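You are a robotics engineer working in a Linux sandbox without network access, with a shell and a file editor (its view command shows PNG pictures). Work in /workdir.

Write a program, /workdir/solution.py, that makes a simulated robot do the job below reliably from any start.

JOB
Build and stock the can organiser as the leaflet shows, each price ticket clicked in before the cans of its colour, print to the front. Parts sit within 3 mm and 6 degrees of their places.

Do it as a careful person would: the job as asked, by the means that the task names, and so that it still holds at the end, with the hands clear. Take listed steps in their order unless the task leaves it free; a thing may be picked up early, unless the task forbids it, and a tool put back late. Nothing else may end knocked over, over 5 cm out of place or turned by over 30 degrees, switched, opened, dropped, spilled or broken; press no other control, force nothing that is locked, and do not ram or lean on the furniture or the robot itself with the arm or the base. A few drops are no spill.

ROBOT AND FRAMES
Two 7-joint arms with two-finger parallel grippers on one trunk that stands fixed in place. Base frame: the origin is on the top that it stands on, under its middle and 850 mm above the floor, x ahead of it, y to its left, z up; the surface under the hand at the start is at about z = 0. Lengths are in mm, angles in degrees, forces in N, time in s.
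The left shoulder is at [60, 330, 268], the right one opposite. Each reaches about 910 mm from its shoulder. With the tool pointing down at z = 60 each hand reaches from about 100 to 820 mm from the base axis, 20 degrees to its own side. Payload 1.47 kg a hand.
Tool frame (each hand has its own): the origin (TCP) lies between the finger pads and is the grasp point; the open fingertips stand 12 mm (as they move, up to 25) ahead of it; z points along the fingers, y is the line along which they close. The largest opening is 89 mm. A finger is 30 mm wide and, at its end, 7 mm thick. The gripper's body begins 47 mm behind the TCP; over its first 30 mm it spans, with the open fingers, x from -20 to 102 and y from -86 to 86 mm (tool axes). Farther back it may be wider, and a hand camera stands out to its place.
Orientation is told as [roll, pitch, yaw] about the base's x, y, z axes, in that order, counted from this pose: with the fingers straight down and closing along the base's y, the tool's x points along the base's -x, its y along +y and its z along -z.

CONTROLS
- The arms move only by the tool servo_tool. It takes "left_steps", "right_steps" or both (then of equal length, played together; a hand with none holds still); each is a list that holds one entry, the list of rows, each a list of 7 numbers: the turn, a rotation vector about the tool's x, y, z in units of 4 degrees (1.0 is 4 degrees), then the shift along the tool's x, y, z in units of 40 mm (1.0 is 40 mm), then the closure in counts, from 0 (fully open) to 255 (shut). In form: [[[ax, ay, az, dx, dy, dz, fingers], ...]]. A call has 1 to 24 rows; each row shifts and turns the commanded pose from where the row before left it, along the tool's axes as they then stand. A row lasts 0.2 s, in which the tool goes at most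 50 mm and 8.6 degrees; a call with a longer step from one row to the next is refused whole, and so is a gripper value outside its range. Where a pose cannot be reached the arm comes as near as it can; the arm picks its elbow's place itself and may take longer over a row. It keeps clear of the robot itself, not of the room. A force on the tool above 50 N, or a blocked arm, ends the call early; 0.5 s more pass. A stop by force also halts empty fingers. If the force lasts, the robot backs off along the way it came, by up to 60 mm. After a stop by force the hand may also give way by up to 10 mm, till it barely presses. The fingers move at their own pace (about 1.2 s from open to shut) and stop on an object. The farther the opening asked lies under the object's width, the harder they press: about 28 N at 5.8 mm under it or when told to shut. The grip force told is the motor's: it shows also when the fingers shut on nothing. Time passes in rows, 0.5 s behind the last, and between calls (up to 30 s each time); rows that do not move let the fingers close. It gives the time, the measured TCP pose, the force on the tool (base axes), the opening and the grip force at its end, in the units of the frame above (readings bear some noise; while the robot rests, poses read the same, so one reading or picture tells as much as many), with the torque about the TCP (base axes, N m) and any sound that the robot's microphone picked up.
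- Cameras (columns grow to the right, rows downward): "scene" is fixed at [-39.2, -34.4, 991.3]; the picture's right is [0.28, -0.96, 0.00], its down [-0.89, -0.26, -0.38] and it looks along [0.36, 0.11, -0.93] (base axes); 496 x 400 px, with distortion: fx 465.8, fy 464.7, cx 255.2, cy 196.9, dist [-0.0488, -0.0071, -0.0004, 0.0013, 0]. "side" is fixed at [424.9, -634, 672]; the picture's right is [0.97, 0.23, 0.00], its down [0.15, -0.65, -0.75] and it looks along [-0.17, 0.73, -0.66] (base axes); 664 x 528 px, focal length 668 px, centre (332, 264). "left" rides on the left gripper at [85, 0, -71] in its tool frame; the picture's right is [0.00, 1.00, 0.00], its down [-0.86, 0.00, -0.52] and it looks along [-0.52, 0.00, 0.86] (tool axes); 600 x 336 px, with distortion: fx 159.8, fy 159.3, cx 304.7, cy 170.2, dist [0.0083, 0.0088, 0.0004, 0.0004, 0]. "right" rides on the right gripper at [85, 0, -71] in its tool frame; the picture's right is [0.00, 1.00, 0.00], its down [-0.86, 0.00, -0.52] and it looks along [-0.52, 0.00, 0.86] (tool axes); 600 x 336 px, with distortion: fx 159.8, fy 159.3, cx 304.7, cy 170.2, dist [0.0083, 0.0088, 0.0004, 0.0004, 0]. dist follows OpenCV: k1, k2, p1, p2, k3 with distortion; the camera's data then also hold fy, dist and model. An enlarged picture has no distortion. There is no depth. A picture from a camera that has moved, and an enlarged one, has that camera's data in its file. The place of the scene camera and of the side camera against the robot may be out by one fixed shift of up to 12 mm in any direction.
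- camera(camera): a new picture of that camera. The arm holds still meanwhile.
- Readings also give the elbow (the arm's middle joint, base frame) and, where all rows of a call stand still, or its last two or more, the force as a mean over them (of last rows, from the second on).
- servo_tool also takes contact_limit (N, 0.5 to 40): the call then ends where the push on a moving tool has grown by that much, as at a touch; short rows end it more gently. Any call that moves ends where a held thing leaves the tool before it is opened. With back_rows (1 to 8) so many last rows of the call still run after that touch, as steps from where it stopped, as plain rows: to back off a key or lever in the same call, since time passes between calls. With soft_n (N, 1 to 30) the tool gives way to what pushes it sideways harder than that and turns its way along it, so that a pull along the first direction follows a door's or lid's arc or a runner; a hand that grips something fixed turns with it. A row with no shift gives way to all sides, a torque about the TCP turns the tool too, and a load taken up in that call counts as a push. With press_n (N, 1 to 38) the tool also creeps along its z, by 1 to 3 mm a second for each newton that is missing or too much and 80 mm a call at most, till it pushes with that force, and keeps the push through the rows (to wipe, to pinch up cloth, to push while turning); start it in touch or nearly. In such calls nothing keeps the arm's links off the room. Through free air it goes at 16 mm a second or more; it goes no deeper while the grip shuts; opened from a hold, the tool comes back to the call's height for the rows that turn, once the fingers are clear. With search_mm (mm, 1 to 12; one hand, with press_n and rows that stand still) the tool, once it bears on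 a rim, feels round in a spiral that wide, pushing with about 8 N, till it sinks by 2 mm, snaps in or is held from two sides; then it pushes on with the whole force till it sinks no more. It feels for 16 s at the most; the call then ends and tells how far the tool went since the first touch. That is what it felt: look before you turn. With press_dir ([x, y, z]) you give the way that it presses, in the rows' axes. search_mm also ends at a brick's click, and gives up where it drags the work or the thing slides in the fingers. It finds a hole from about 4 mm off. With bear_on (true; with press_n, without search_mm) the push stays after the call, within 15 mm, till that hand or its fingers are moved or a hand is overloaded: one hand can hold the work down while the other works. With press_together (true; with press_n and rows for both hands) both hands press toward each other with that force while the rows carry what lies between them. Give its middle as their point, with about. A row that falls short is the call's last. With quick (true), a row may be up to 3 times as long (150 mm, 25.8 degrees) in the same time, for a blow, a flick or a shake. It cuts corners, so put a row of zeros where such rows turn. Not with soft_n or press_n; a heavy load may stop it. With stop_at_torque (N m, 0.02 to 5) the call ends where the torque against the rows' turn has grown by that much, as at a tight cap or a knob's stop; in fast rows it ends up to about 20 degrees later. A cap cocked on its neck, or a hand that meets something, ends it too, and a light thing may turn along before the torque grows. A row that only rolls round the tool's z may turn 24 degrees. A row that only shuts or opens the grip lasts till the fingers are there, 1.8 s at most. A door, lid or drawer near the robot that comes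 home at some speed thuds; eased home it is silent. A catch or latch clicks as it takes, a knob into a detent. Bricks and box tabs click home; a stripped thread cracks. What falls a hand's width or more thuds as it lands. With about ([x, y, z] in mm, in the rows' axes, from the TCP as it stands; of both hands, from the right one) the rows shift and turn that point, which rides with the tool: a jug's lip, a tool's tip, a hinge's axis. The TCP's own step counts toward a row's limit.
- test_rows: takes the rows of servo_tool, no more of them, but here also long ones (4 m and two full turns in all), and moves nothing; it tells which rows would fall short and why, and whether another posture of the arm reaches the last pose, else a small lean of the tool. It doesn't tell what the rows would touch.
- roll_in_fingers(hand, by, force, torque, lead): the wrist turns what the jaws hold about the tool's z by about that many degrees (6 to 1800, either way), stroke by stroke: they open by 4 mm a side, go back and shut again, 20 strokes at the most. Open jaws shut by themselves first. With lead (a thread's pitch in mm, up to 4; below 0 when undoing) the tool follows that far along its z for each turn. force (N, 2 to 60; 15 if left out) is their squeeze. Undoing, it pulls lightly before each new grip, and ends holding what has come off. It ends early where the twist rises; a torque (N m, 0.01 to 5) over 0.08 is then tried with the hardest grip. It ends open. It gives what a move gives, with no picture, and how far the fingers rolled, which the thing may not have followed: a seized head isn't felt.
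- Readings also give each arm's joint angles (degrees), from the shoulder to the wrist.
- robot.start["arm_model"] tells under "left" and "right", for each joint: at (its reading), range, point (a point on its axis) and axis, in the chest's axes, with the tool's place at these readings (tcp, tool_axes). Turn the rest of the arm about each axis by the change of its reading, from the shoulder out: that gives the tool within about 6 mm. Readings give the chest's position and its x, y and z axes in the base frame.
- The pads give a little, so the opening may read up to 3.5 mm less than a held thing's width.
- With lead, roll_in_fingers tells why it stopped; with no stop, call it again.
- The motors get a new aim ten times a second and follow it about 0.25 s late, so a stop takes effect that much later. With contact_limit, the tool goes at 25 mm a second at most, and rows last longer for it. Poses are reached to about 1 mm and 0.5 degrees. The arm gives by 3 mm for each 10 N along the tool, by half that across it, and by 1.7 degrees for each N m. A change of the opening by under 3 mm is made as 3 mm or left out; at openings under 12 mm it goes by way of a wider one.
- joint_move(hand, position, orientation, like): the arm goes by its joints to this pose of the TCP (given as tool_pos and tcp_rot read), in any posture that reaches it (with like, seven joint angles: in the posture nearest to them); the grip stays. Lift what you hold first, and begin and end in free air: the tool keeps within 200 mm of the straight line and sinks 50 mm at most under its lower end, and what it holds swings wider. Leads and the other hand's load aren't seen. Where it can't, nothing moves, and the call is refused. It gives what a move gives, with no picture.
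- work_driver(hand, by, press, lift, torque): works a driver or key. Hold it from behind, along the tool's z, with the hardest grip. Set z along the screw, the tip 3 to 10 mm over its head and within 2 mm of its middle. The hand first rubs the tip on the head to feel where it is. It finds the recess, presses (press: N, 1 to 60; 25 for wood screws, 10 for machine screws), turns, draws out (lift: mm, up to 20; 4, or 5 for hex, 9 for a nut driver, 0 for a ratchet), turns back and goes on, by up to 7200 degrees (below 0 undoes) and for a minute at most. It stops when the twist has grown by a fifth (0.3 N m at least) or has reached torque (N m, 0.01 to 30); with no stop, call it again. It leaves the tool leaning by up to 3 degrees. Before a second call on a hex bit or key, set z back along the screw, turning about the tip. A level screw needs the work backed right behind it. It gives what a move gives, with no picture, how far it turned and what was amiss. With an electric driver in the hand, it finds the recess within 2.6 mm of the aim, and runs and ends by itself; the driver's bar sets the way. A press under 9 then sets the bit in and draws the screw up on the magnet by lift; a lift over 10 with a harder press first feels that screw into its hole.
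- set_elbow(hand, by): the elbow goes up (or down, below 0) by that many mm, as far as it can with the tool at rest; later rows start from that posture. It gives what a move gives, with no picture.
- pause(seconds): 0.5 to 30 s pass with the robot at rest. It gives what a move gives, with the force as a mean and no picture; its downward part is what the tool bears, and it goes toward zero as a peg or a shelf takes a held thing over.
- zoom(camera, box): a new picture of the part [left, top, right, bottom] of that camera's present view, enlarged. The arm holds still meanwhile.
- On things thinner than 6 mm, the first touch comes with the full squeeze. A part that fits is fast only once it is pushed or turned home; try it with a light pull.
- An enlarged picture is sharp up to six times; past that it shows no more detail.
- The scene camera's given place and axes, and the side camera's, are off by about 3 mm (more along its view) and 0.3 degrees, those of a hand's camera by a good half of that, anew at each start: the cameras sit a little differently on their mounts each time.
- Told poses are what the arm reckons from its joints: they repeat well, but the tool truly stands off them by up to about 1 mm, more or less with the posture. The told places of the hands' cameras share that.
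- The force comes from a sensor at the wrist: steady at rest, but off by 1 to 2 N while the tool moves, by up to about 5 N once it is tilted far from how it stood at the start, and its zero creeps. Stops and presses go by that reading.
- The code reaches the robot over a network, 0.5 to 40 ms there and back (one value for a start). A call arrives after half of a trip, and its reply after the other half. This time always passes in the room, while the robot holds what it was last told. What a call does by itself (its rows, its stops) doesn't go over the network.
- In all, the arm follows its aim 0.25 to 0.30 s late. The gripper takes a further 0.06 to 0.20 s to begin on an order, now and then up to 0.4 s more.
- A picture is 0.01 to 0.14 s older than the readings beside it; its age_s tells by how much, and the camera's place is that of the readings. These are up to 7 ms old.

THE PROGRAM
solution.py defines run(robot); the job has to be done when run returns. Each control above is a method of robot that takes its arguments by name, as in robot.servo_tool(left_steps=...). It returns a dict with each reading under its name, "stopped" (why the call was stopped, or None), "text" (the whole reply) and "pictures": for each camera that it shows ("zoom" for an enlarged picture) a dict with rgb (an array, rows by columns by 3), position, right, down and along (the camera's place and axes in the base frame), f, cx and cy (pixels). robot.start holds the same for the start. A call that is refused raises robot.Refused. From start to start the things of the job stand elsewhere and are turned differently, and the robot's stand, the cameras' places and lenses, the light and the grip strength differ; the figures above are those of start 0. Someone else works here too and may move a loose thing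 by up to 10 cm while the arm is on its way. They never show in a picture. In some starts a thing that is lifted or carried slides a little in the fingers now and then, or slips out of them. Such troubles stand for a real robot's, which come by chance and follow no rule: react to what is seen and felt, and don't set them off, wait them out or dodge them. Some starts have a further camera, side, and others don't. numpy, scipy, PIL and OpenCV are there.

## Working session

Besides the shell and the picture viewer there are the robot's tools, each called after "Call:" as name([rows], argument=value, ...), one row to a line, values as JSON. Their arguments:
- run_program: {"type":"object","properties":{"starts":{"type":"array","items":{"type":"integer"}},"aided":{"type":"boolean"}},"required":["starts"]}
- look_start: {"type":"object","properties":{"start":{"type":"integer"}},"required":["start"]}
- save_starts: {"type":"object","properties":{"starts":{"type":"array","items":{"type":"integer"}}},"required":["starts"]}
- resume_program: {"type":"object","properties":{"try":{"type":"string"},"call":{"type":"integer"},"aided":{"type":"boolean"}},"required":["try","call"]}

Start 0 reads:
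t: 0.0
left_tool_pos: [387.4, 252.9, 301.4]
left_tcp_rot: [0.0, 0.0, 0.0]
left_contact_force: [0.0, 0.0, 0.0]
left_wrist_torque: [0.0, 0.0, 0.0]
left_finger_gap: 88.7
left_finger_force: 0.1
left_joint angles: [30.9, -29.0, -14.1, 131.1, -6.9, 77.2, -159.9]
left_elbow: [-17.0, 391.1, 549.1]
right_tool_pos: [452.9, -95.8, 263.4]
right_tcp_rot: [0.0, 0.0, 0.0]
right_contact_force: [0.0, 0.0, 0.0]
right_wrist_torque: [0.0, 0.0, 0.0]
right_finger_gap: 88.7
right_finger_force: 0.2
right_joint angles: [25.1, -3.5, 5.6, 115.0, 0.4, 68.5, -149.4]
right_elbow: [89.1, -310.9, 563.8]
chest position: [0.2, 0.1, 267.9]
chest axes: [[1.0, -0.0002, 0.0], [0.0002, 1.0, 0.0], [0.0, 0.0, 1.0]]
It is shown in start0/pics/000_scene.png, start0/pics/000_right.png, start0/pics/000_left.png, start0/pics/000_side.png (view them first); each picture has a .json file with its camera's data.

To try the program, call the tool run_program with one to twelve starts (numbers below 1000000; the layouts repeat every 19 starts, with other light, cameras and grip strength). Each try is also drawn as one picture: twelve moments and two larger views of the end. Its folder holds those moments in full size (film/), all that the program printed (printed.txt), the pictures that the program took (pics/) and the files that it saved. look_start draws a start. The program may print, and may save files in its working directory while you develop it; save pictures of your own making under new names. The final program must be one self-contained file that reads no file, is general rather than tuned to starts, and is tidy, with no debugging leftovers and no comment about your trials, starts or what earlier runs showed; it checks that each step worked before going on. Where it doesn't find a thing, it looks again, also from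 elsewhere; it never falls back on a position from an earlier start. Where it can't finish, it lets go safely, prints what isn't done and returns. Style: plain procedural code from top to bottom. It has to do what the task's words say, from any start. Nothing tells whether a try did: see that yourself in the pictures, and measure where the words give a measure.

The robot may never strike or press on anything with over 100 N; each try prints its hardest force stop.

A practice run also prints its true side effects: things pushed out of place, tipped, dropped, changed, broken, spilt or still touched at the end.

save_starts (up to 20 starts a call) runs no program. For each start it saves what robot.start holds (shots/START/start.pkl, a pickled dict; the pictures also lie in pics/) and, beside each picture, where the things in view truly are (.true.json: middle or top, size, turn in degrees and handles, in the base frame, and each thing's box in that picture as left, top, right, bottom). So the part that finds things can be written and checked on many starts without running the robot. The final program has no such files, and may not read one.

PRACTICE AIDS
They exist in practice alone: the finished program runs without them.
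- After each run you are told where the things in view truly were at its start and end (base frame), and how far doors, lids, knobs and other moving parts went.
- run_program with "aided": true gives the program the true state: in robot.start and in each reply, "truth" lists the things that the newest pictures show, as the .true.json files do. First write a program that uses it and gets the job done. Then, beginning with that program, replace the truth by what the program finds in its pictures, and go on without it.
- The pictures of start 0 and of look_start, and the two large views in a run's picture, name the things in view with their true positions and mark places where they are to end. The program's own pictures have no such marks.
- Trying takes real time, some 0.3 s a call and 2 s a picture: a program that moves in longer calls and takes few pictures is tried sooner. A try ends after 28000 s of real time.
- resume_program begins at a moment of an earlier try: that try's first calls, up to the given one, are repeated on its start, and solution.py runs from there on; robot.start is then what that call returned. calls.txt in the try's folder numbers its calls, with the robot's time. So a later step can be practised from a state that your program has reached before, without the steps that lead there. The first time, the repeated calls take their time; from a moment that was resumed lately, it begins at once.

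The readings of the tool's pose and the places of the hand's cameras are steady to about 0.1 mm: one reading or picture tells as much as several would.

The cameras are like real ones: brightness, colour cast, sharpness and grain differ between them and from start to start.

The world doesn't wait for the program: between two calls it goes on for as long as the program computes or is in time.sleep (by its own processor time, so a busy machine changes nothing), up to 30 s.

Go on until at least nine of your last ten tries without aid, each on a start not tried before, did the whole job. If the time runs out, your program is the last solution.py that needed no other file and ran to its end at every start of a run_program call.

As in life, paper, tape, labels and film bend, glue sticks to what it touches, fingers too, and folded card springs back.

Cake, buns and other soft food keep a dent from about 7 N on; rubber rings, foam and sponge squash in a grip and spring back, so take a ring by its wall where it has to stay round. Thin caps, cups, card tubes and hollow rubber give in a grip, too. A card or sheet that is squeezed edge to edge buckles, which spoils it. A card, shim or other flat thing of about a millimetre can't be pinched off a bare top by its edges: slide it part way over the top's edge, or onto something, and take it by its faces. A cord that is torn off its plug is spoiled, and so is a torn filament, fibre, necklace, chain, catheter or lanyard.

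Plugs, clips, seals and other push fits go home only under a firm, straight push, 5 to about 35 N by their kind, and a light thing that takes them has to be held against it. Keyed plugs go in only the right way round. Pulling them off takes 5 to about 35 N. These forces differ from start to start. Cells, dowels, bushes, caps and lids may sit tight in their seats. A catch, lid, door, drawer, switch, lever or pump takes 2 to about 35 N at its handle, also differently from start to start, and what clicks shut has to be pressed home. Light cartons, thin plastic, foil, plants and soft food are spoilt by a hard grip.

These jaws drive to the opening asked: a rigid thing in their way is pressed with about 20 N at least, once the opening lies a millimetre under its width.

```bash
cd /workdir; ls -laR . | head -50; cat start0/pics/*.json | head -150; nproc; free -g; python3 -c "import cv2, numpy, scipy; print(cv2.__version__, numpy.__version__, scipy.__version__)"
```

```text
.:
total 16
drwxr-xr-x  4 agent agent 4096 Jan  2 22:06 .
drwxr-xr-x 22 root  root  4096 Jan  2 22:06 ..
drwxr-xr-x  2 agent agent 4096 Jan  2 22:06 pics
drwxr-xr-x  3 agent agent 4096 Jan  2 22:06 start0

./pics:
total 8
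drwxr-xr-x 2 agent agent 4096 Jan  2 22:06 .
drwxr-xr-x 4 agent agent 4096 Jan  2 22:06 ..

./start0:
total 12
drwxr-xr-x 3 agent agent 4096 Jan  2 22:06 .
drwxr-xr-x 4 agent agent 4096 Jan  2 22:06 ..
drwxr-xr-x 2 agent agent 4096 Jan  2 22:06 pics

./start0/pics:
total 1412
drwxr-xr-x 2 agent agent   4096 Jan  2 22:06 .
drwxr-xr-x 3 agent agent   4096 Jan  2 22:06 ..
-rw-r--r-- 1 agent agent    269 Jan  1  1970 000_left.json
-rw-r--r-- 1 agent agent 289014 Jan  1  1970 000_left.png
-rw-r--r-- 1 agent agent    268 Jan  1  1970 000_right.json
-rw-r--r-- 1 agent agent 307156 Jan  1  1970 000_right.png
-rw-r--r-- 1 agent agent    274 Jan  1  1970 000_scene.json
-rw-r--r-- 1 agent agent 340979 Jan  1  1970 000_scene.png
-rw-r--r-- 1 agent agent    195 Jan  1  1970 000_side.json
-rw-r--r-- 1 agent agent 477838 Jan  1  1970 000_side.png
{"position": [302.5, 253.3, 371.5], "right": [0.002, 1.0, 0.0001], "down": [0.8557, -0.0018, 0.5175], "along": [0.5175, -0.0009, -0.8557], "f": 159.8, "cx": 304.7, "cy": 170.2, "fy": 159.3, "dist": [0.0083, 0.0088, 0.0004, 0.0004, 0], "model": "radial", "age_s": 0.115}{"position": [367.0, -95.7, 333.6], "right": [0.0017, 1.0, 0.0001], "down": [0.8554, -0.0015, 0.518], "along": [0.518, -0.0008, -0.8554], "f": 159.8, "cx": 304.7, "cy": 170.2, "fy": 159.3, "dist": [0.0083, 0.0088, 0.0004, 0.0004, 0], "model": "radial", "age_s": 0.111}{"position": [-39.2, -34.4, 991.3], "right": [0.2822, -0.9594, 0.0], "down": [-0.8887, -0.2614, -0.3768], "along": [0.3615, 0.1063, -0.9263], "f": 465.8, "cx": 255.2, "cy": 196.9, "fy": 464.7, "dist": [-0.0488, -0.0071, -0.0004, 0.0013, 0], "model": "radial", "age_s": 0.13}{"position": [424.9, -634.0, 672.0], "right": [0.9738, 0.2273, 0.0], "down": [0.1507, -0.6456, -0.7487], "along": [-0.1702, 0.7291, -0.6629], "f":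 668.0, "cx": 332.0, "cy": 264.0, "age_s": 0.115}2
               total        used        free      shared  buff/cache   available
Mem:               3           0           3           0           0           3
Swap:              0           0           0
4.12.0 2.3.5 1.16.1
```

View /workdir/start0/pics/000_scene.png

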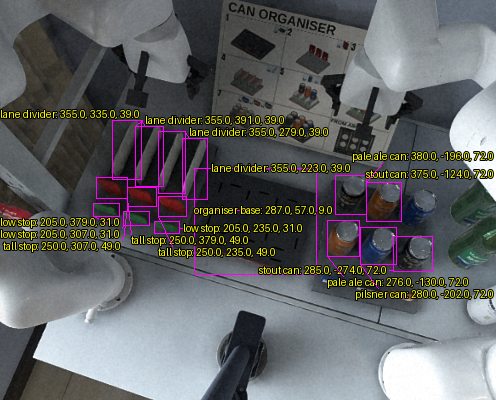

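View /workdir/start0/pics/000_side.png

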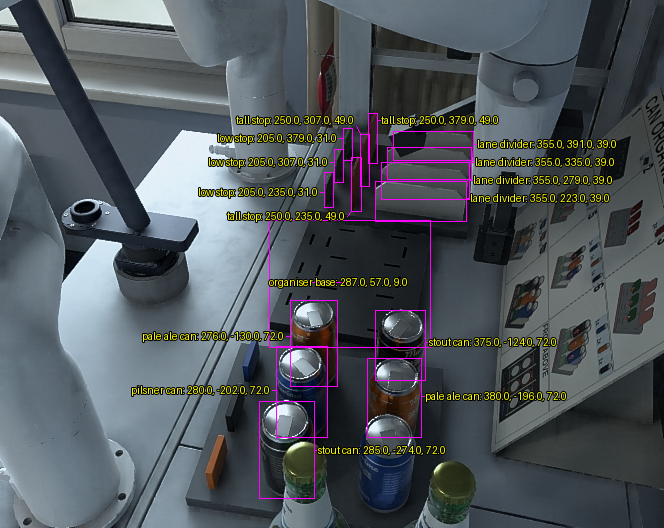

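View /workdir/start0/pics/000_left.png

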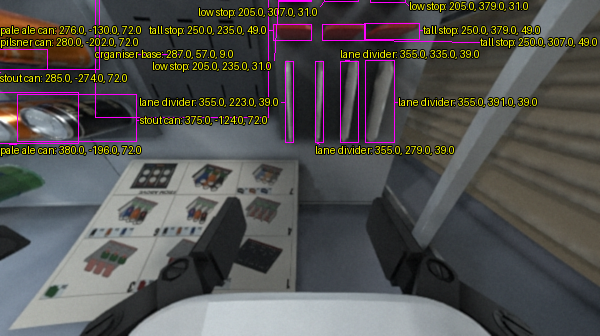

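View /workdir/start0/pics/000_right.png

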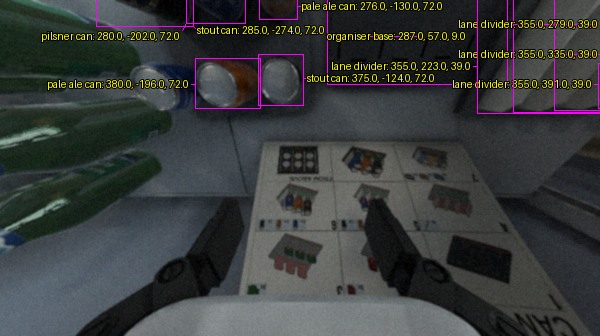

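Call:
save_starts(starts=[0,1,2,3,4,5,6,7,8,9,10,11,12,13,14,15,16,17,18])

```text
shots/0: start.pkl, pics/000_scene.true.json, pics/000_right.true.json, pics/000_left.true.json, pics/000_side.true.json
shots/1: start.pkl, pics/000_scene.true.json, pics/000_right.true.json, pics/000_left.true.json, pics/000_side.true.json
shots/2: start.pkl, pics/000_scene.true.json, pics/000_right.true.json, pics/000_left.true.json, pics/000_side.true.json
shots/3: start.pkl, pics/000_scene.true.json, pics/000_right.true.json, pics/000_left.true.json, pics/000_side.true.json
shots/4: start.pkl, pics/000_scene.true.json, pics/000_right.true.json, pics/000_left.true.json, pics/000_side.true.json
shots/5: start.pkl, pics/000_scene.true.json, pics/000_right.true.json, pics/000_left.true.json, pics/000_side.true.json
shots/6: start.pkl, pics/000_scene.true.json, pics/000_right.true.json, pics/000_left.true.json, pics/000_side.true.json
shots/7: start.pkl, pics/000_scene.true.json, pics/000_right.true.json, pics/000_left.true.json, pics/000_side.true.json
shots/8: start.pkl, pics/000_scene.true.json, pics/000_right.true.json, pics/000_left.true.json, pics/000_side.true.json
shots/9: start.pkl, pics/000_scene.true.json, pics/000_right.true.json, pics/000_left.true.json, pics/000_side.true.json
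shots/10: start.pkl, pics/000_scene.true.json, pics/000_right.true.json, pics/000_left.true.json, pics/000_side.true.json
shots/11: start.pkl, pics/000_scene.true.json, pics/000_right.true.json, pics/000_left.true.json, pics/000_side.true.json
shots/12: start.pkl, pics/000_scene.true.json, pics/000_right.true.json, pics/000_left.true.json, pics/000_side.true.json
shots/13: start.pkl, pics/000_scene.true.json, pics/000_right.true.json, pics/000_left.true.json, pics/000_side.true.json
shots/14: start.pkl, pics/000_scene.true.json, pics/000_right.true.json, pics/000_left.true.json, pics/000_side.true.json
shots/15: start.pkl, pics/000_scene.true.json, pics/000_right.true.json, pics/000_left.true.json, pics/000_side.true.json
shots/16: start.pkl, pics/000_scene.true.json, pics/000_right.true.json, pics/000_left.true.json, pics/000_side.true.json
shots/17: start.pkl, pics/000_scene.true.json, pics/000_right.true.json, pics/000_left.true.json, pics/000_side.true.json
shots/18: start.pkl, pics/000_scene.true.json, pics/000_right.true.json, pics/000_left.true.json, pics/000_side.true.json
```

```bash
cd /workdir; cat > solution.py <<'EOF'
def run(robot):
    s = robot.start
    print({k: v for k, v in s.items() if k not in ('pictures',)})
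    for box in ([205,0,375,170],[215,5,300,80],[280,20,365,95],[210,70,295,145],[270,90,355,165],[85,110,225,245],[185,160,325,285],[305,165,455,315]):
        r = robot.zoom(camera='scene', box=box)
        p = r['pictures']['zoom']
        print(p['rgb'].shape, {k: v for k, v in p.items() if k != 'rgb'})
    print(r['text'])
    print(r.keys())
EOF
```

```text
(no output)
```

Call:
run_program(starts=[0], aided=true)

```text
start 0: the program ran to its end; ended at 0 s after 8 calls; force stops 0; side effects: none; picture: runs/002_start0/film.png
truly, at the start (base frame, mm): organiser base middle [287.0, 57.0, 9.0], turned -89.0 degrees; lane divider middle [355.0, 391.0, 39.0], turned 0.0 degrees; lane divider middle [355.0, 335.0, 39.0], turned 0.0 degrees; lane divider middle [355.0, 279.0, 39.0], turned 0.0 degrees; lane divider middle [355.0, 223.0, 39.0], turned 0.0 degrees; low stop middle [205.0, 379.0, 31.0], turned -90.0 degrees; low stop middle [205.0, 307.0, 31.0], turned -90.0 degrees; low stop middle [205.0, 235.0, 31.0], turned -90.0 degrees; tall stop middle [250.0, 379.0, 49.0], turned -90.0 degrees; tall stop middle [250.0, 307.0, 49.0], turned -90.0 degrees; tall stop middle [250.0, 235.0, 49.0], turned -90.0 degrees; stout can middle [285.0, -274.0, 72.0], turned 4.0 degrees; stout can middle [375.0, -124.0, 72.0], turned -21.0 degrees; pale ale can middle [276.0, -130.0, 72.0], turned 29.0 degrees; pale ale can middle [380.0, -196.0, 72.0], turned 4.0 degrees; pilsner can middle [280.0, -202.0, 72.0], turned 54.0 degrees
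truly, at the end (base frame, mm): organiser base middle [287.0, 57.0, 9.0], turned -89.0 degrees; lane divider middle [355.0, 391.0, 39.0], turned 0.0 degrees; lane divider middle [355.0, 335.0, 39.0], turned 0.0 degrees; lane divider middle [355.0, 279.0, 39.0], turned 0.0 degrees; lane divider middle [355.0, 223.0, 39.0], turned 0.0 degrees; low stop middle [205.0, 379.0, 31.0], turned -90.0 degrees; low stop middle [205.0, 307.0, 31.0], turned -90.0 degrees; low stop middle [205.0, 235.0, 31.0], turned -90.0 degrees; tall stop middle [250.0, 379.0, 49.0], turned -90.0 degrees; tall stop middle [250.0, 307.0, 49.0], turned -90.0 degrees; tall stop middle [250.0, 235.0, 49.0], turned -90.0 degrees; stout can middle [285.0, -274.0, 72.0], turned 4.0 degrees; stout can middle [375.0, -124.0, 72.0], turned -21.0 degrees; pale ale can middle [276.0, -130.0, 72.0], turned 29.0 degrees; pale ale can middle [380.0, -196.0, 72.0], turned 4.0 degrees; pilsner can middle [280.0, -202.0, 72.0], turned 54.0 degrees
242.4], [452.9, -95.5, 145.4]], 'axis': [[0.0, 0.0, 1.0], [-0.4238, 0.9058, 0.0], [-0.0556, -0.026, 0.9981], [-0.5101, 0.8601, -0.006], [0.8015, 0.4728, -0.3662], [-0.5081, 0.8613, -0.0001], [0.0002, 0.0, -1.0]], 'slides': [False, False, False, False, False, False, False], 'tcp': [453.0, -95.5, -4.4], 'tool_axes': [[-1.0, 0.0003, -0.0002], [0.0003, 1.0, 0.0], [0.0002, 0.0, -1.0]]}}}
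(394, 496, 3) {'position': array([-39.2, -34.4, 991.3]), 'right': array([ 0.2822, -0.9594,  0.    ]), 'down': array([-0.8887, -0.2614, -0.3768]), 'along': array([ 0.3615,  0.1063, -0.9263]), 'f': 1063.5, 'cx': 167.7, 'cy': 455.8, 'age_s': 0.133}
(394, 496, 3) {'position': array([-39.2, -34.4, 991.3]), 'right': array([ 0.2822, -0.9594,  0.    ]), 'down': array([-0.8887, -0.2614, -0.3768]), 'along': array([ 0.3615,  0.1063, -0.9263]), 'f': 2401.0, 'cx': 236.7, 'cy': 1000.1, 'age_s': 0.107}
(394, 496, 3) {'position': array([-39.2, -34.4, 991.3]), 'right': array([ 0.2822, -0.9594,  0.    ]), 'down': array([-0.8887, -0.2614, -0.3768]), 'along': array([ 0.3615,  0.1063, -0.9263]), 'f': 2398.4, 'cx': -101.1, 'cy': 921.2, 'age_s': 0.103}
(394, 496, 3) {'position': array([-39.2, -34.4, 991.3]), 'right': array([ 0.2822, -0.9594,  0.    ]), 'down': array([-0.8887, -0.2614, -0.3768]), 'along': array([ 0.3615,  0.1063, -0.9263]), 'f': 2428.1, 'cx': 262.4, 'cy': 665.6, 'age_s': 0.11}
(394, 496, 3) {'position': array([-39.2, -34.4, 991.3]), 'right': array([ 0.2822, -0.9594,  0.    ]), 'down': array([-0.8887, -0.2614, -0.3768]), 'along': array([ 0.3615,  0.1063, -0.9263]), 'f': 2430.9, 'cx': -51.9, 'cy': 561.2, 'age_s': 0.107}
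(394, 496, 3) {'position': array([-39.2, -34.4, 991.3]), 'right': array([ 0.2822, -0.9594,  0.    ]), 'down': array([-0.8887, -0.2614, -0.3768]), 'along': array([ 0.3615,  0.1063, -0.9263]), 'f': 1344.6, 'cx': 539.6, 'cy': 253.7, 'age_s': 0.104}
(394, 496, 3) {'position': array([-39.2, -34.4, 991.3]), 'right': array([ 0.2822, -0.9594,  0.    ]), 'down': array([-0.8887, -0.2614, -0.3768]), 'along': array([ 0.3615,  0.1063, -0.9263]), 'f': 1461.5, 'cx': 248.9, 'cy': 116.1, 'age_s': 0.134}
(394, 496, 3) {'position': array([-39.2, -34.4, 991.3]), 'right': array([ 0.2822, -0.9594,  0.    ]), 'down': array([-0.8887, -0.2614, -0.3768]), 'along': array([ 0.3615,  0.1063, -0.9263]), 'f': 1207.9, 'cx': -78.7, 'cy': 83.4, 'age_s': 0.13}
2.59 times; it has an f, cx and cy of its own
dict_keys(['stopped', 'text', '2.59 times; it has an f, cx and cy of its own', 'truth', 'pictures'])
```

```bash
cd /workdir; ls -R runs | head -60; cat runs/002_start0/printed.txt | head -c 9000; echo; cat shots/0/pics/000_scene.true.json; cat runs/002_start0/calls.txt
```

```text
runs:
002_start0

runs/002_start0:
calls.txt
film
film.png
pics
printed.txt
solution.py

runs/002_start0/film:
00_0s.png
01_0s.png
02_0s.png
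03_0s.png
04_0s.png
05_0s.png
06_0s.png
07_0s.png
08_0s.png
09_0s.png
10_0s.png
11_0s.png

runs/002_start0/pics:
000_left.json
000_left.png
000_right.json
000_right.png
000_scene.json
000_scene.png
000_side.json
000_side.png
001_zoom.json
001_zoom.png
002_zoom.json
002_zoom.png
003_zoom.json
003_zoom.png
004_zoom.json
004_zoom.png
005_zoom.json
005_zoom.png
006_zoom.json
006_zoom.png
007_zoom.json
007_zoom.png
008_zoom.json
008_zoom.png
{'stopped': None, 'text': 't: 0.0\nleft_tool_pos: [387.4, 252.9, 301.4]\nleft_tcp_rot: [0.0, 0.0, 0.0]\nleft_contact_force: [0.0, 0.0, 0.0]\nleft_wrist_torque: [0.0, 0.0, 0.0]\nleft_finger_gap: 88.7\nleft_finger_force: 0.1\nleft_joint angles: [30.9, -29.0, -14.1, 131.1, -6.9, 77.2, -159.9]\nleft_elbow: [-17.0, 391.1, 549.1]\nright_tool_pos: [452.9, -95.8, 263.4]\nright_tcp_rot: [0.0, 0.0, 0.0]\nright_contact_force: [0.0, 0.0, 0.0]\nright_wrist_torque: [0.0, 0.0, 0.0]\nright_finger_gap: 88.7\nright_finger_force: 0.2\nright_joint angles: [25.1, -3.5, 5.6, 115.0, 0.4, 68.5, -149.4]\nright_elbow: [89.1, -310.9, 563.8]\nchest position: [0.2, 0.1, 267.9]\nchest axes: [[1.0, -0.0002, 0.0], [0.0002, 1.0, 0.0], [0.0, 0.0, 1.0]]', 't': 0.0, 'left_tool_pos': [387.4, 252.9, 301.4], 'left_tcp_rot': [0.0, 0.0, 0.0], 'left_contact_force': [0.0, 0.0, 0.0], 'left_wrist_torque': [0.0, 0.0, 0.0], 'left_finger_gap': 88.7, 'left_finger_force': 0.1, 'left_joint angles': [30.9, -29.0, -14.1, 131.1, -6.9, 77.2, -159.9], 'left_elbow': [-17.0, 391.1, 549.1], 'right_tool_pos': [452.9, -95.8, 263.4], 'right_tcp_rot': [0.0, 0.0, 0.0], 'right_contact_force': [0.0, 0.0, 0.0], 'right_wrist_torque': [0.0, 0.0, 0.0], 'right_finger_gap': 88.7, 'right_finger_force': 0.2, 'right_joint angles': [25.1, -3.5, 5.6, 115.0, 0.4, 68.5, -149.4], 'right_elbow': [89.1, -310.9, 563.8],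 'chest position': [0.2, 0.1, 267.9], 'chest axes': [[1.0, -0.0002, 0.0], [0.0002, 1.0, 0.0], [0.0, 0.0, 1.0]], 'truth': [{'name': 'organiser base', 'centre': [287.0, 57.0, 9.0], 'size': [226.0, 190.0, 18.0], 'yaw': -89.0, 'tilt': 0, 'foot_top_z': [0.0, 18.0]}, {'name': 'lane divider', 'centre': [355.0, 391.0, 39.0], 'size': [140.0, 4.0, 65.0], 'yaw': 0.0, 'tilt': 0, 'foot_top_z': [6.0, 71.0]}, {'name': 'lane divider', 'centre': [355.0, 335.0, 39.0], 'size': [140.0, 4.0, 65.0], 'yaw': 0.0, 'tilt': 0, 'foot_top_z': [6.0, 71.0]}, {'name': 'lane divider', 'centre': [355.0, 279.0, 39.0], 'size': [140.0, 4.0, 65.0], 'yaw': 0.0, 'tilt': 0, 'foot_top_z': [6.0, 71.0]}, {'name': 'lane divider', 'centre': [355.0, 223.0, 39.0], 'size': [140.0, 4.0, 65.0], 'yaw': 0.0, 'tilt': 0, 'foot_top_z': [6.0, 71.0]}, {'name': 'low stop', 'centre': [205.0, 379.0, 31.0], 'size': [52.0, 4.0, 50.0], 'yaw': -90.0, 'tilt': 0, 'foot_top_z': [6.0, 56.0]}, {'name': 'low stop', 'centre': [205.0, 307.0, 31.0], 'size': [52.0, 4.0, 50.0], 'yaw': -90.0, 'tilt': 0, 'foot_top_z': [6.0, 56.0]}, {'name': 'low stop', 'centre': [205.0, 235.0, 31.0], 'size': [52.0, 4.0, 50.0], 'yaw': -90.0, 'tilt': 0, 'foot_top_z': [6.0, 56.0]}, {'name': 'tall stop', 'centre': [250.0, 379.0, 49.0], 'size': [52.0, 4.0, 85.0], 'yaw': -90.0, 'tilt': 0, 'foot_top_z': [6.0, 91.0]}, {'name': 'tall stop', 'centre': [250.0, 307.0, 49.0], 'size': [52.0, 4.0, 85.0], 'yaw': -90.0, 'tilt': 0, 'foot_top_z': [6.0, 91.0]}, {'name': 'tall stop', 'centre': [250.0, 235.0, 49.0], 'size': [52.0, 4.0, 85.0], 'yaw': -90.0, 'tilt': 0, 'foot_top_z': [6.0, 91.0]}, {'name': 'stout can', 'centre': [285.0, -274.0, 72.0], 'size': [53.0, 53.0, 111.0], 'yaw': 4.0, 'tilt': 0, 'foot_top_z': [16.0, 127.0]}, {'name': 'stout can', 'centre': [375.0, -124.0, 72.0], 'size':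 [53.0, 53.0, 111.0], 'yaw': -21.0, 'tilt': 0, 'foot_top_z': [16.0, 127.0]}, {'name': 'pale ale can', 'centre': [276.0, -130.0, 72.0], 'size': [53.0, 53.0, 111.0], 'yaw': 29.0, 'tilt': 0, 'foot_top_z': [16.0, 127.0]}, {'name': 'pale ale can', 'centre': [380.0, -196.0, 72.0], 'size': [53.0, 53.0, 111.0], 'yaw': 4.0, 'tilt': 0, 'foot_top_z': [16.0, 127.0]}, {'name': 'pilsner can', 'centre': [280.0, -202.0, 72.0], 'size': [53.0, 53.0, 111.0], 'yaw': 54.0, 'tilt': 0, 'foot_top_z': [16.0, 127.0]}], 'arm_model': {'left': {'at': [30.91, -28.96, -14.06, 131.09, -6.94, 77.24, -159.94], 'range': [[-175.0, 175.0], [-116.0, 118.0], [-175.0, 175.0], [-3.0, 181.0], [-175.0, 175.0], [-95.0, 178.0], [-175.0, 175.0]], 'point': [[60.0, 330.0, 0.0], [60.0, 330.0, 0.0], [-61.7, 402.9, 256.4], [-16.9, 390.9, 281.1], [316.0, 279.2, 280.4], [316.0, 279.2, 280.4], [387.3, 253.1, 183.3]], 'axis': [[0.0, 0.0, -1.0], [0.5136, 0.858, 0.0], [0.4155, -0.2487, -0.875], [0.3158, 0.9415, -0.1177], [-0.916, 0.3349, 0.2211], [0.3434, 0.9392, 0.0001], [0.0001, -0.0002, 1.0]], 'slides': [False, False, False, False, False, False, False], 'tcp': [387.3, 253.1, 33.5], 'tool_axes': [[-1.0, 0.0005, 0.0001], [0.0005, 1.0, 0.0002], [-0.0001, 0.0002, -1.0]]}, 'right': {'at': [25.07, -3.52, 5.61, 114.98, 0.36, 68.51, -149.44], 'range': [[-175.0, 175.0], [-116.0, 118.0], [-175.0, 175.0], [-3.0, 181.0], [-175.0, 175.0], [-95.0, 178.0], [-175.0, 175.0]], 'point': [[60.0, -330.0, 0.0], [60.0, -330.0, 0.0], [43.7, -337.6, 292.5], [88.8, -310.9, 295.7], [387.5, -134.1, 242.4], [387.5, -134.1, 242.4], [452.9, -95.5, 145.4]], 'axis': [[0.0, 0.0, 1.0], [-0.4238, 0.9058, 0.0], [-0.0556, -0.026, 0.9981], [-0.5101, 0.8601, -0.006], [0.8015, 0.4728, -0.3662], [-0.5081, 0.8613, -0.0001], [0.0002, 0.0, -1.0]], 'slides': [False, False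, False, False, False, False, False], 'tcp': [453.0, -95.5, -4.4], 'tool_axes': [[-1.0, 0.0003, -0.0002], [0.0003, 1.0, 0.0], [0.0002, 0.0, -1.0]]}}}
(394, 496, 3) {'position': array([-39.2, -34.4, 991.3]), 'right': array([ 0.2822, -0.9594,  0.    ]), 'down': array([-0.8887, -0.2614, -0.3768]), 'along': array([ 0.3615,  0.1063, -0.9263]), 'f': 1063.5, 'cx': 167.7, 'cy': 455.8, 'age_s': 0.133}
(394, 496, 3) {'position': array([-39.2, -34.4, 991.3]), 'right': array([ 0.2822, -0.9594,  0.    ]), 'down': array([-0.8887, -0.2614, -0.3768]), 'along': array([ 0.3615,  0.1063, -0.9263]), 'f': 2401.0, 'cx': 236.7, 'cy': 1000.1, 'age_s': 0.107}
(394, 496, 3) {'position': array([-39.2, -34.4, 991.3]), 'right': array([ 0.2822, -0.9594,  0.    ]), 'down': array([-0.8887, -0.2614, -0.3768]), 'along': array([ 0.3615,  0.1063, -0.9263]), 'f': 2398.4, 'cx': -101.1, 'cy': 921.2, 'age_s': 0.103}
(394, 496, 3) {'position': array([-39.2, -34.4, 991.3]), 'right': array([ 0.2822, -0.9594,  0.    ]), 'down': array([-0.8887, -0.2614, -0.3768]), 'along': array([ 0.3615,  0.1063, -0.9263]), 'f': 2428.1, 'cx': 262.4, 'cy': 665.6, 'age_s': 0.11}
(394, 496, 3) {'position': array([-39.2, -34.4, 991.3]), 'right': array([ 0.2822, -0.9594,  0.    ]), 'down': array([-0.8887, -0.2614, -0.3768]), 'along': array([ 0.3615,  0.1063, -0.9263]), 'f': 2430.9, 'cx': -51.9, 'cy': 561.2, 'age_s': 0.107}
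(394, 496, 3) {'position': array([-39.2, -34.4, 991.3]), 'right': array([ 0.2822, -0.9594,  0.    ]), 'down': array([-0.8887, -0.2614, -0.3768]), 'along': array([ 0.3615,  0.1063, -0.9263]), 'f': 1344.6, 'cx': 539.6, 'cy': 253.7, 'age_s': 0.104}
(394, 496, 3) {'position': array([-39.2, -34.4, 991.3]), 'right': array([ 0.2822, -0.9594,  0.    ]), 'down': array([-0.8887, -0.2614, -0.3768]), 'along': array([ 0.3615,  0.1063, -0.9263]), 'f': 1461.5, 'cx': 248.9, 'cy': 116.1, 'age_s': 0.134}
(394, 496, 3) {'position': array([-39.2, -34.4, 991.3]), 'right': array([ 0.2822, -0.9594,  0.    ]), 'down': array([-0.8887, -0.2614, -0.3768]), 'along': array([ 0.3615,  0.1063, -0.9263]), 'f': 1207.9, 'cx': -78.7, 'cy': 83.4, 'age_s': 0.13}
2.59 times; it has an f, cx and cy of its own
dict_keys(['stopped', 'text', '2.59 times; it has an f, cx and cy of its own', 'truth', 'pictures'])

{"time_s": 0.0, "things": [{"name": "organiser base", "centre": [287.0, 57.0, 9.0], "size": [226.0, 190.0, 18.0], "yaw": -89.0, "tilt": 0, "foot_top_z": [0.0, 18.0], "box": [194, 168, 316, 274]}, {"name": "lane divider", "centre": [355.0, 391.0, 39.0], "size": [140.0, 4.0, 65.0], "yaw": 0.0, "tilt": 0, "foot_top_z": [6.0, 71.0], "box": [112, 120, 141, 179]}, {"name": "lane divider", "centre": [355.0, 335.0, 39.0], "size": [140.0, 4.0, 65.0], "yaw": 0.0, "tilt": 0, "foot_top_z": [6.0, 71.0], "box": [135, 126, 163, 186]}, {"name": "lane divider", "centre": [355.0, 279.0, 39.0], "size": [140.0, 4.0, 65.0], "yaw": 0.0, "tilt": 0, "foot_top_z": [6.0, 71.0], "box": [158, 131, 185, 193]}, {"name": "lane divider", "centre": [355.0, 223.0, 39.0], "size": [140.0, 4.0, 65.0], "yaw": 0.0, "tilt": 0, "foot_top_z": [6.0, 71.0], "box": [182, 138, 207, 199]}, {"name": "low stop", "centre": [205.0, 379.0, 31.0], "size":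 [52.0, 4.0, 50.0], "yaw": -90.0, "tilt": 0, "foot_top_z": [6.0, 56.0], "box": [93, 203, 119, 216]}, {"name": "low stop", "centre": [205.0, 307.0, 31.0], "size": [52.0, 4.0, 50.0], "yaw": -90.0, "tilt": 0, "foot_top_z": [6.0, 56.0], "box": [123, 211, 149, 225]}, {"name": "low stop", "centre": [205.0, 235.0, 31.0], "size": [52.0, 4.0, 50.0], "yaw": -90.0, "tilt": 0, "foot_top_z": [6.0, 56.0], "box": [154, 221, 179, 233]}, {"name": "tall stop", "centre": [250.0, 379.0, 49.0], "size": [52.0, 4.0, 85.0], "yaw": -90.0, "tilt": 0, "foot_top_z": [6.0, 91.0], "box": [96, 177, 127, 198]}, {"name": "tall stop", "centre": [250.0, 307.0, 49.0], "size": [52.0, 4.0, 85.0], "yaw": -90.0, "tilt": 0, "foot_top_z": [6.0, 91.0], "box": [127, 187, 156, 206]}, {"name": "tall stop", "centre": [250.0, 235.0, 49.0], "size": [52.0, 4.0, 85.0], "yaw": -90.0, "tilt": 0, "foot_top_z": [6.0, 91.0], "box": [158, 196, 186, 216]}, {"name": "stout can", "centre": [285.0, -274.0, 72.0], "size": [53.0, 53.0, 111.0], "yaw": 4.0, "tilt": 0, "foot_top_z": [16.0, 127.0], "box": [393, 236, 432, 271]}, {"name": "stout can", "centre": [375.0, -124.0, 72.0], "size": [53.0, 53.0, 111.0], "yaw": -21.0, "tilt": 0, "foot_top_z": [16.0, 127.0], "box": [335, 175, 366, 214]}, {"name": "pale ale can", "centre": [276.0, -130.0, 72.0], "size": [53.0, 53.0, 111.0], "yaw": 29.0, "tilt": 0, "foot_top_z": [16.0, 127.0], "box": [327, 220, 359, 256]}, {"name": "pale ale can", "centre": [380.0, -196.0, 72.0], "size": [53.0, 53.0, 111.0], "yaw": 4.0, "tilt": 0, "foot_top_z": [16.0, 127.0], "box": [366, 182, 401, 221]}, {"name": "pilsner can", "centre": [280.0, -202.0, 72.0], "size": [53.0, 53.0, 111.0], "yaw": 54.0, "tilt": 0, "foot_top_z": [16.0, 127.0], "box": [360, 227, 396, 264]}]}1 0.1 s zoom
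2 0.1 s zoom
3 0.1 s zoom
4 0.2 s zoom
5 0.2 s zoom
6 0.2 s zoom
7 0.3 s zoom
8 0.3 s zoom
```

```bash
cd /workdir; mkdir -p v; cat > mont.py <<'EOF'
import sys
from PIL import Image
def mont(files, out, cols=2, scale=1.0, gamma=1.0):
    import numpy as np
    ims=[Image.open(f).convert('RGB') if isinstance(f,str) else Image.fromarray(f) for f in files]
    ims=[i.resize((int(i.width*scale),int(i.height*scale)),Image.LANCZOS) for i in ims]
    w=max(i.width for i in ims);h=max(i.height for i in ims)
    rows=(len(ims)+cols-1)//cols
    M=Image.new('RGB',(w*cols,h*rows))
    for k,i in enumerate(ims): M.paste(i,((k%cols)*w,(k//cols)*h))
    if gamma!=1.0:
        M=Image.fromarray((255*(np.asarray(M)/255.)**gamma).astype('uint8'))
    M.save(out)
if __name__=='__main__':
    mont(sys.argv[5:], sys.argv[1], int(sys.argv[2]), float(sys.argv[3]), float(sys.argv[4]))
EOF
python3 mont.py v/a.png 2 1.7 0.7 runs/002_start0/pics/00[2-5]_zoom.png; python3 mont.py v/b.png 2 1.7 0.7 runs/002_start0/pics/00[1678]_zoom.png
```

```text
(no output)
```

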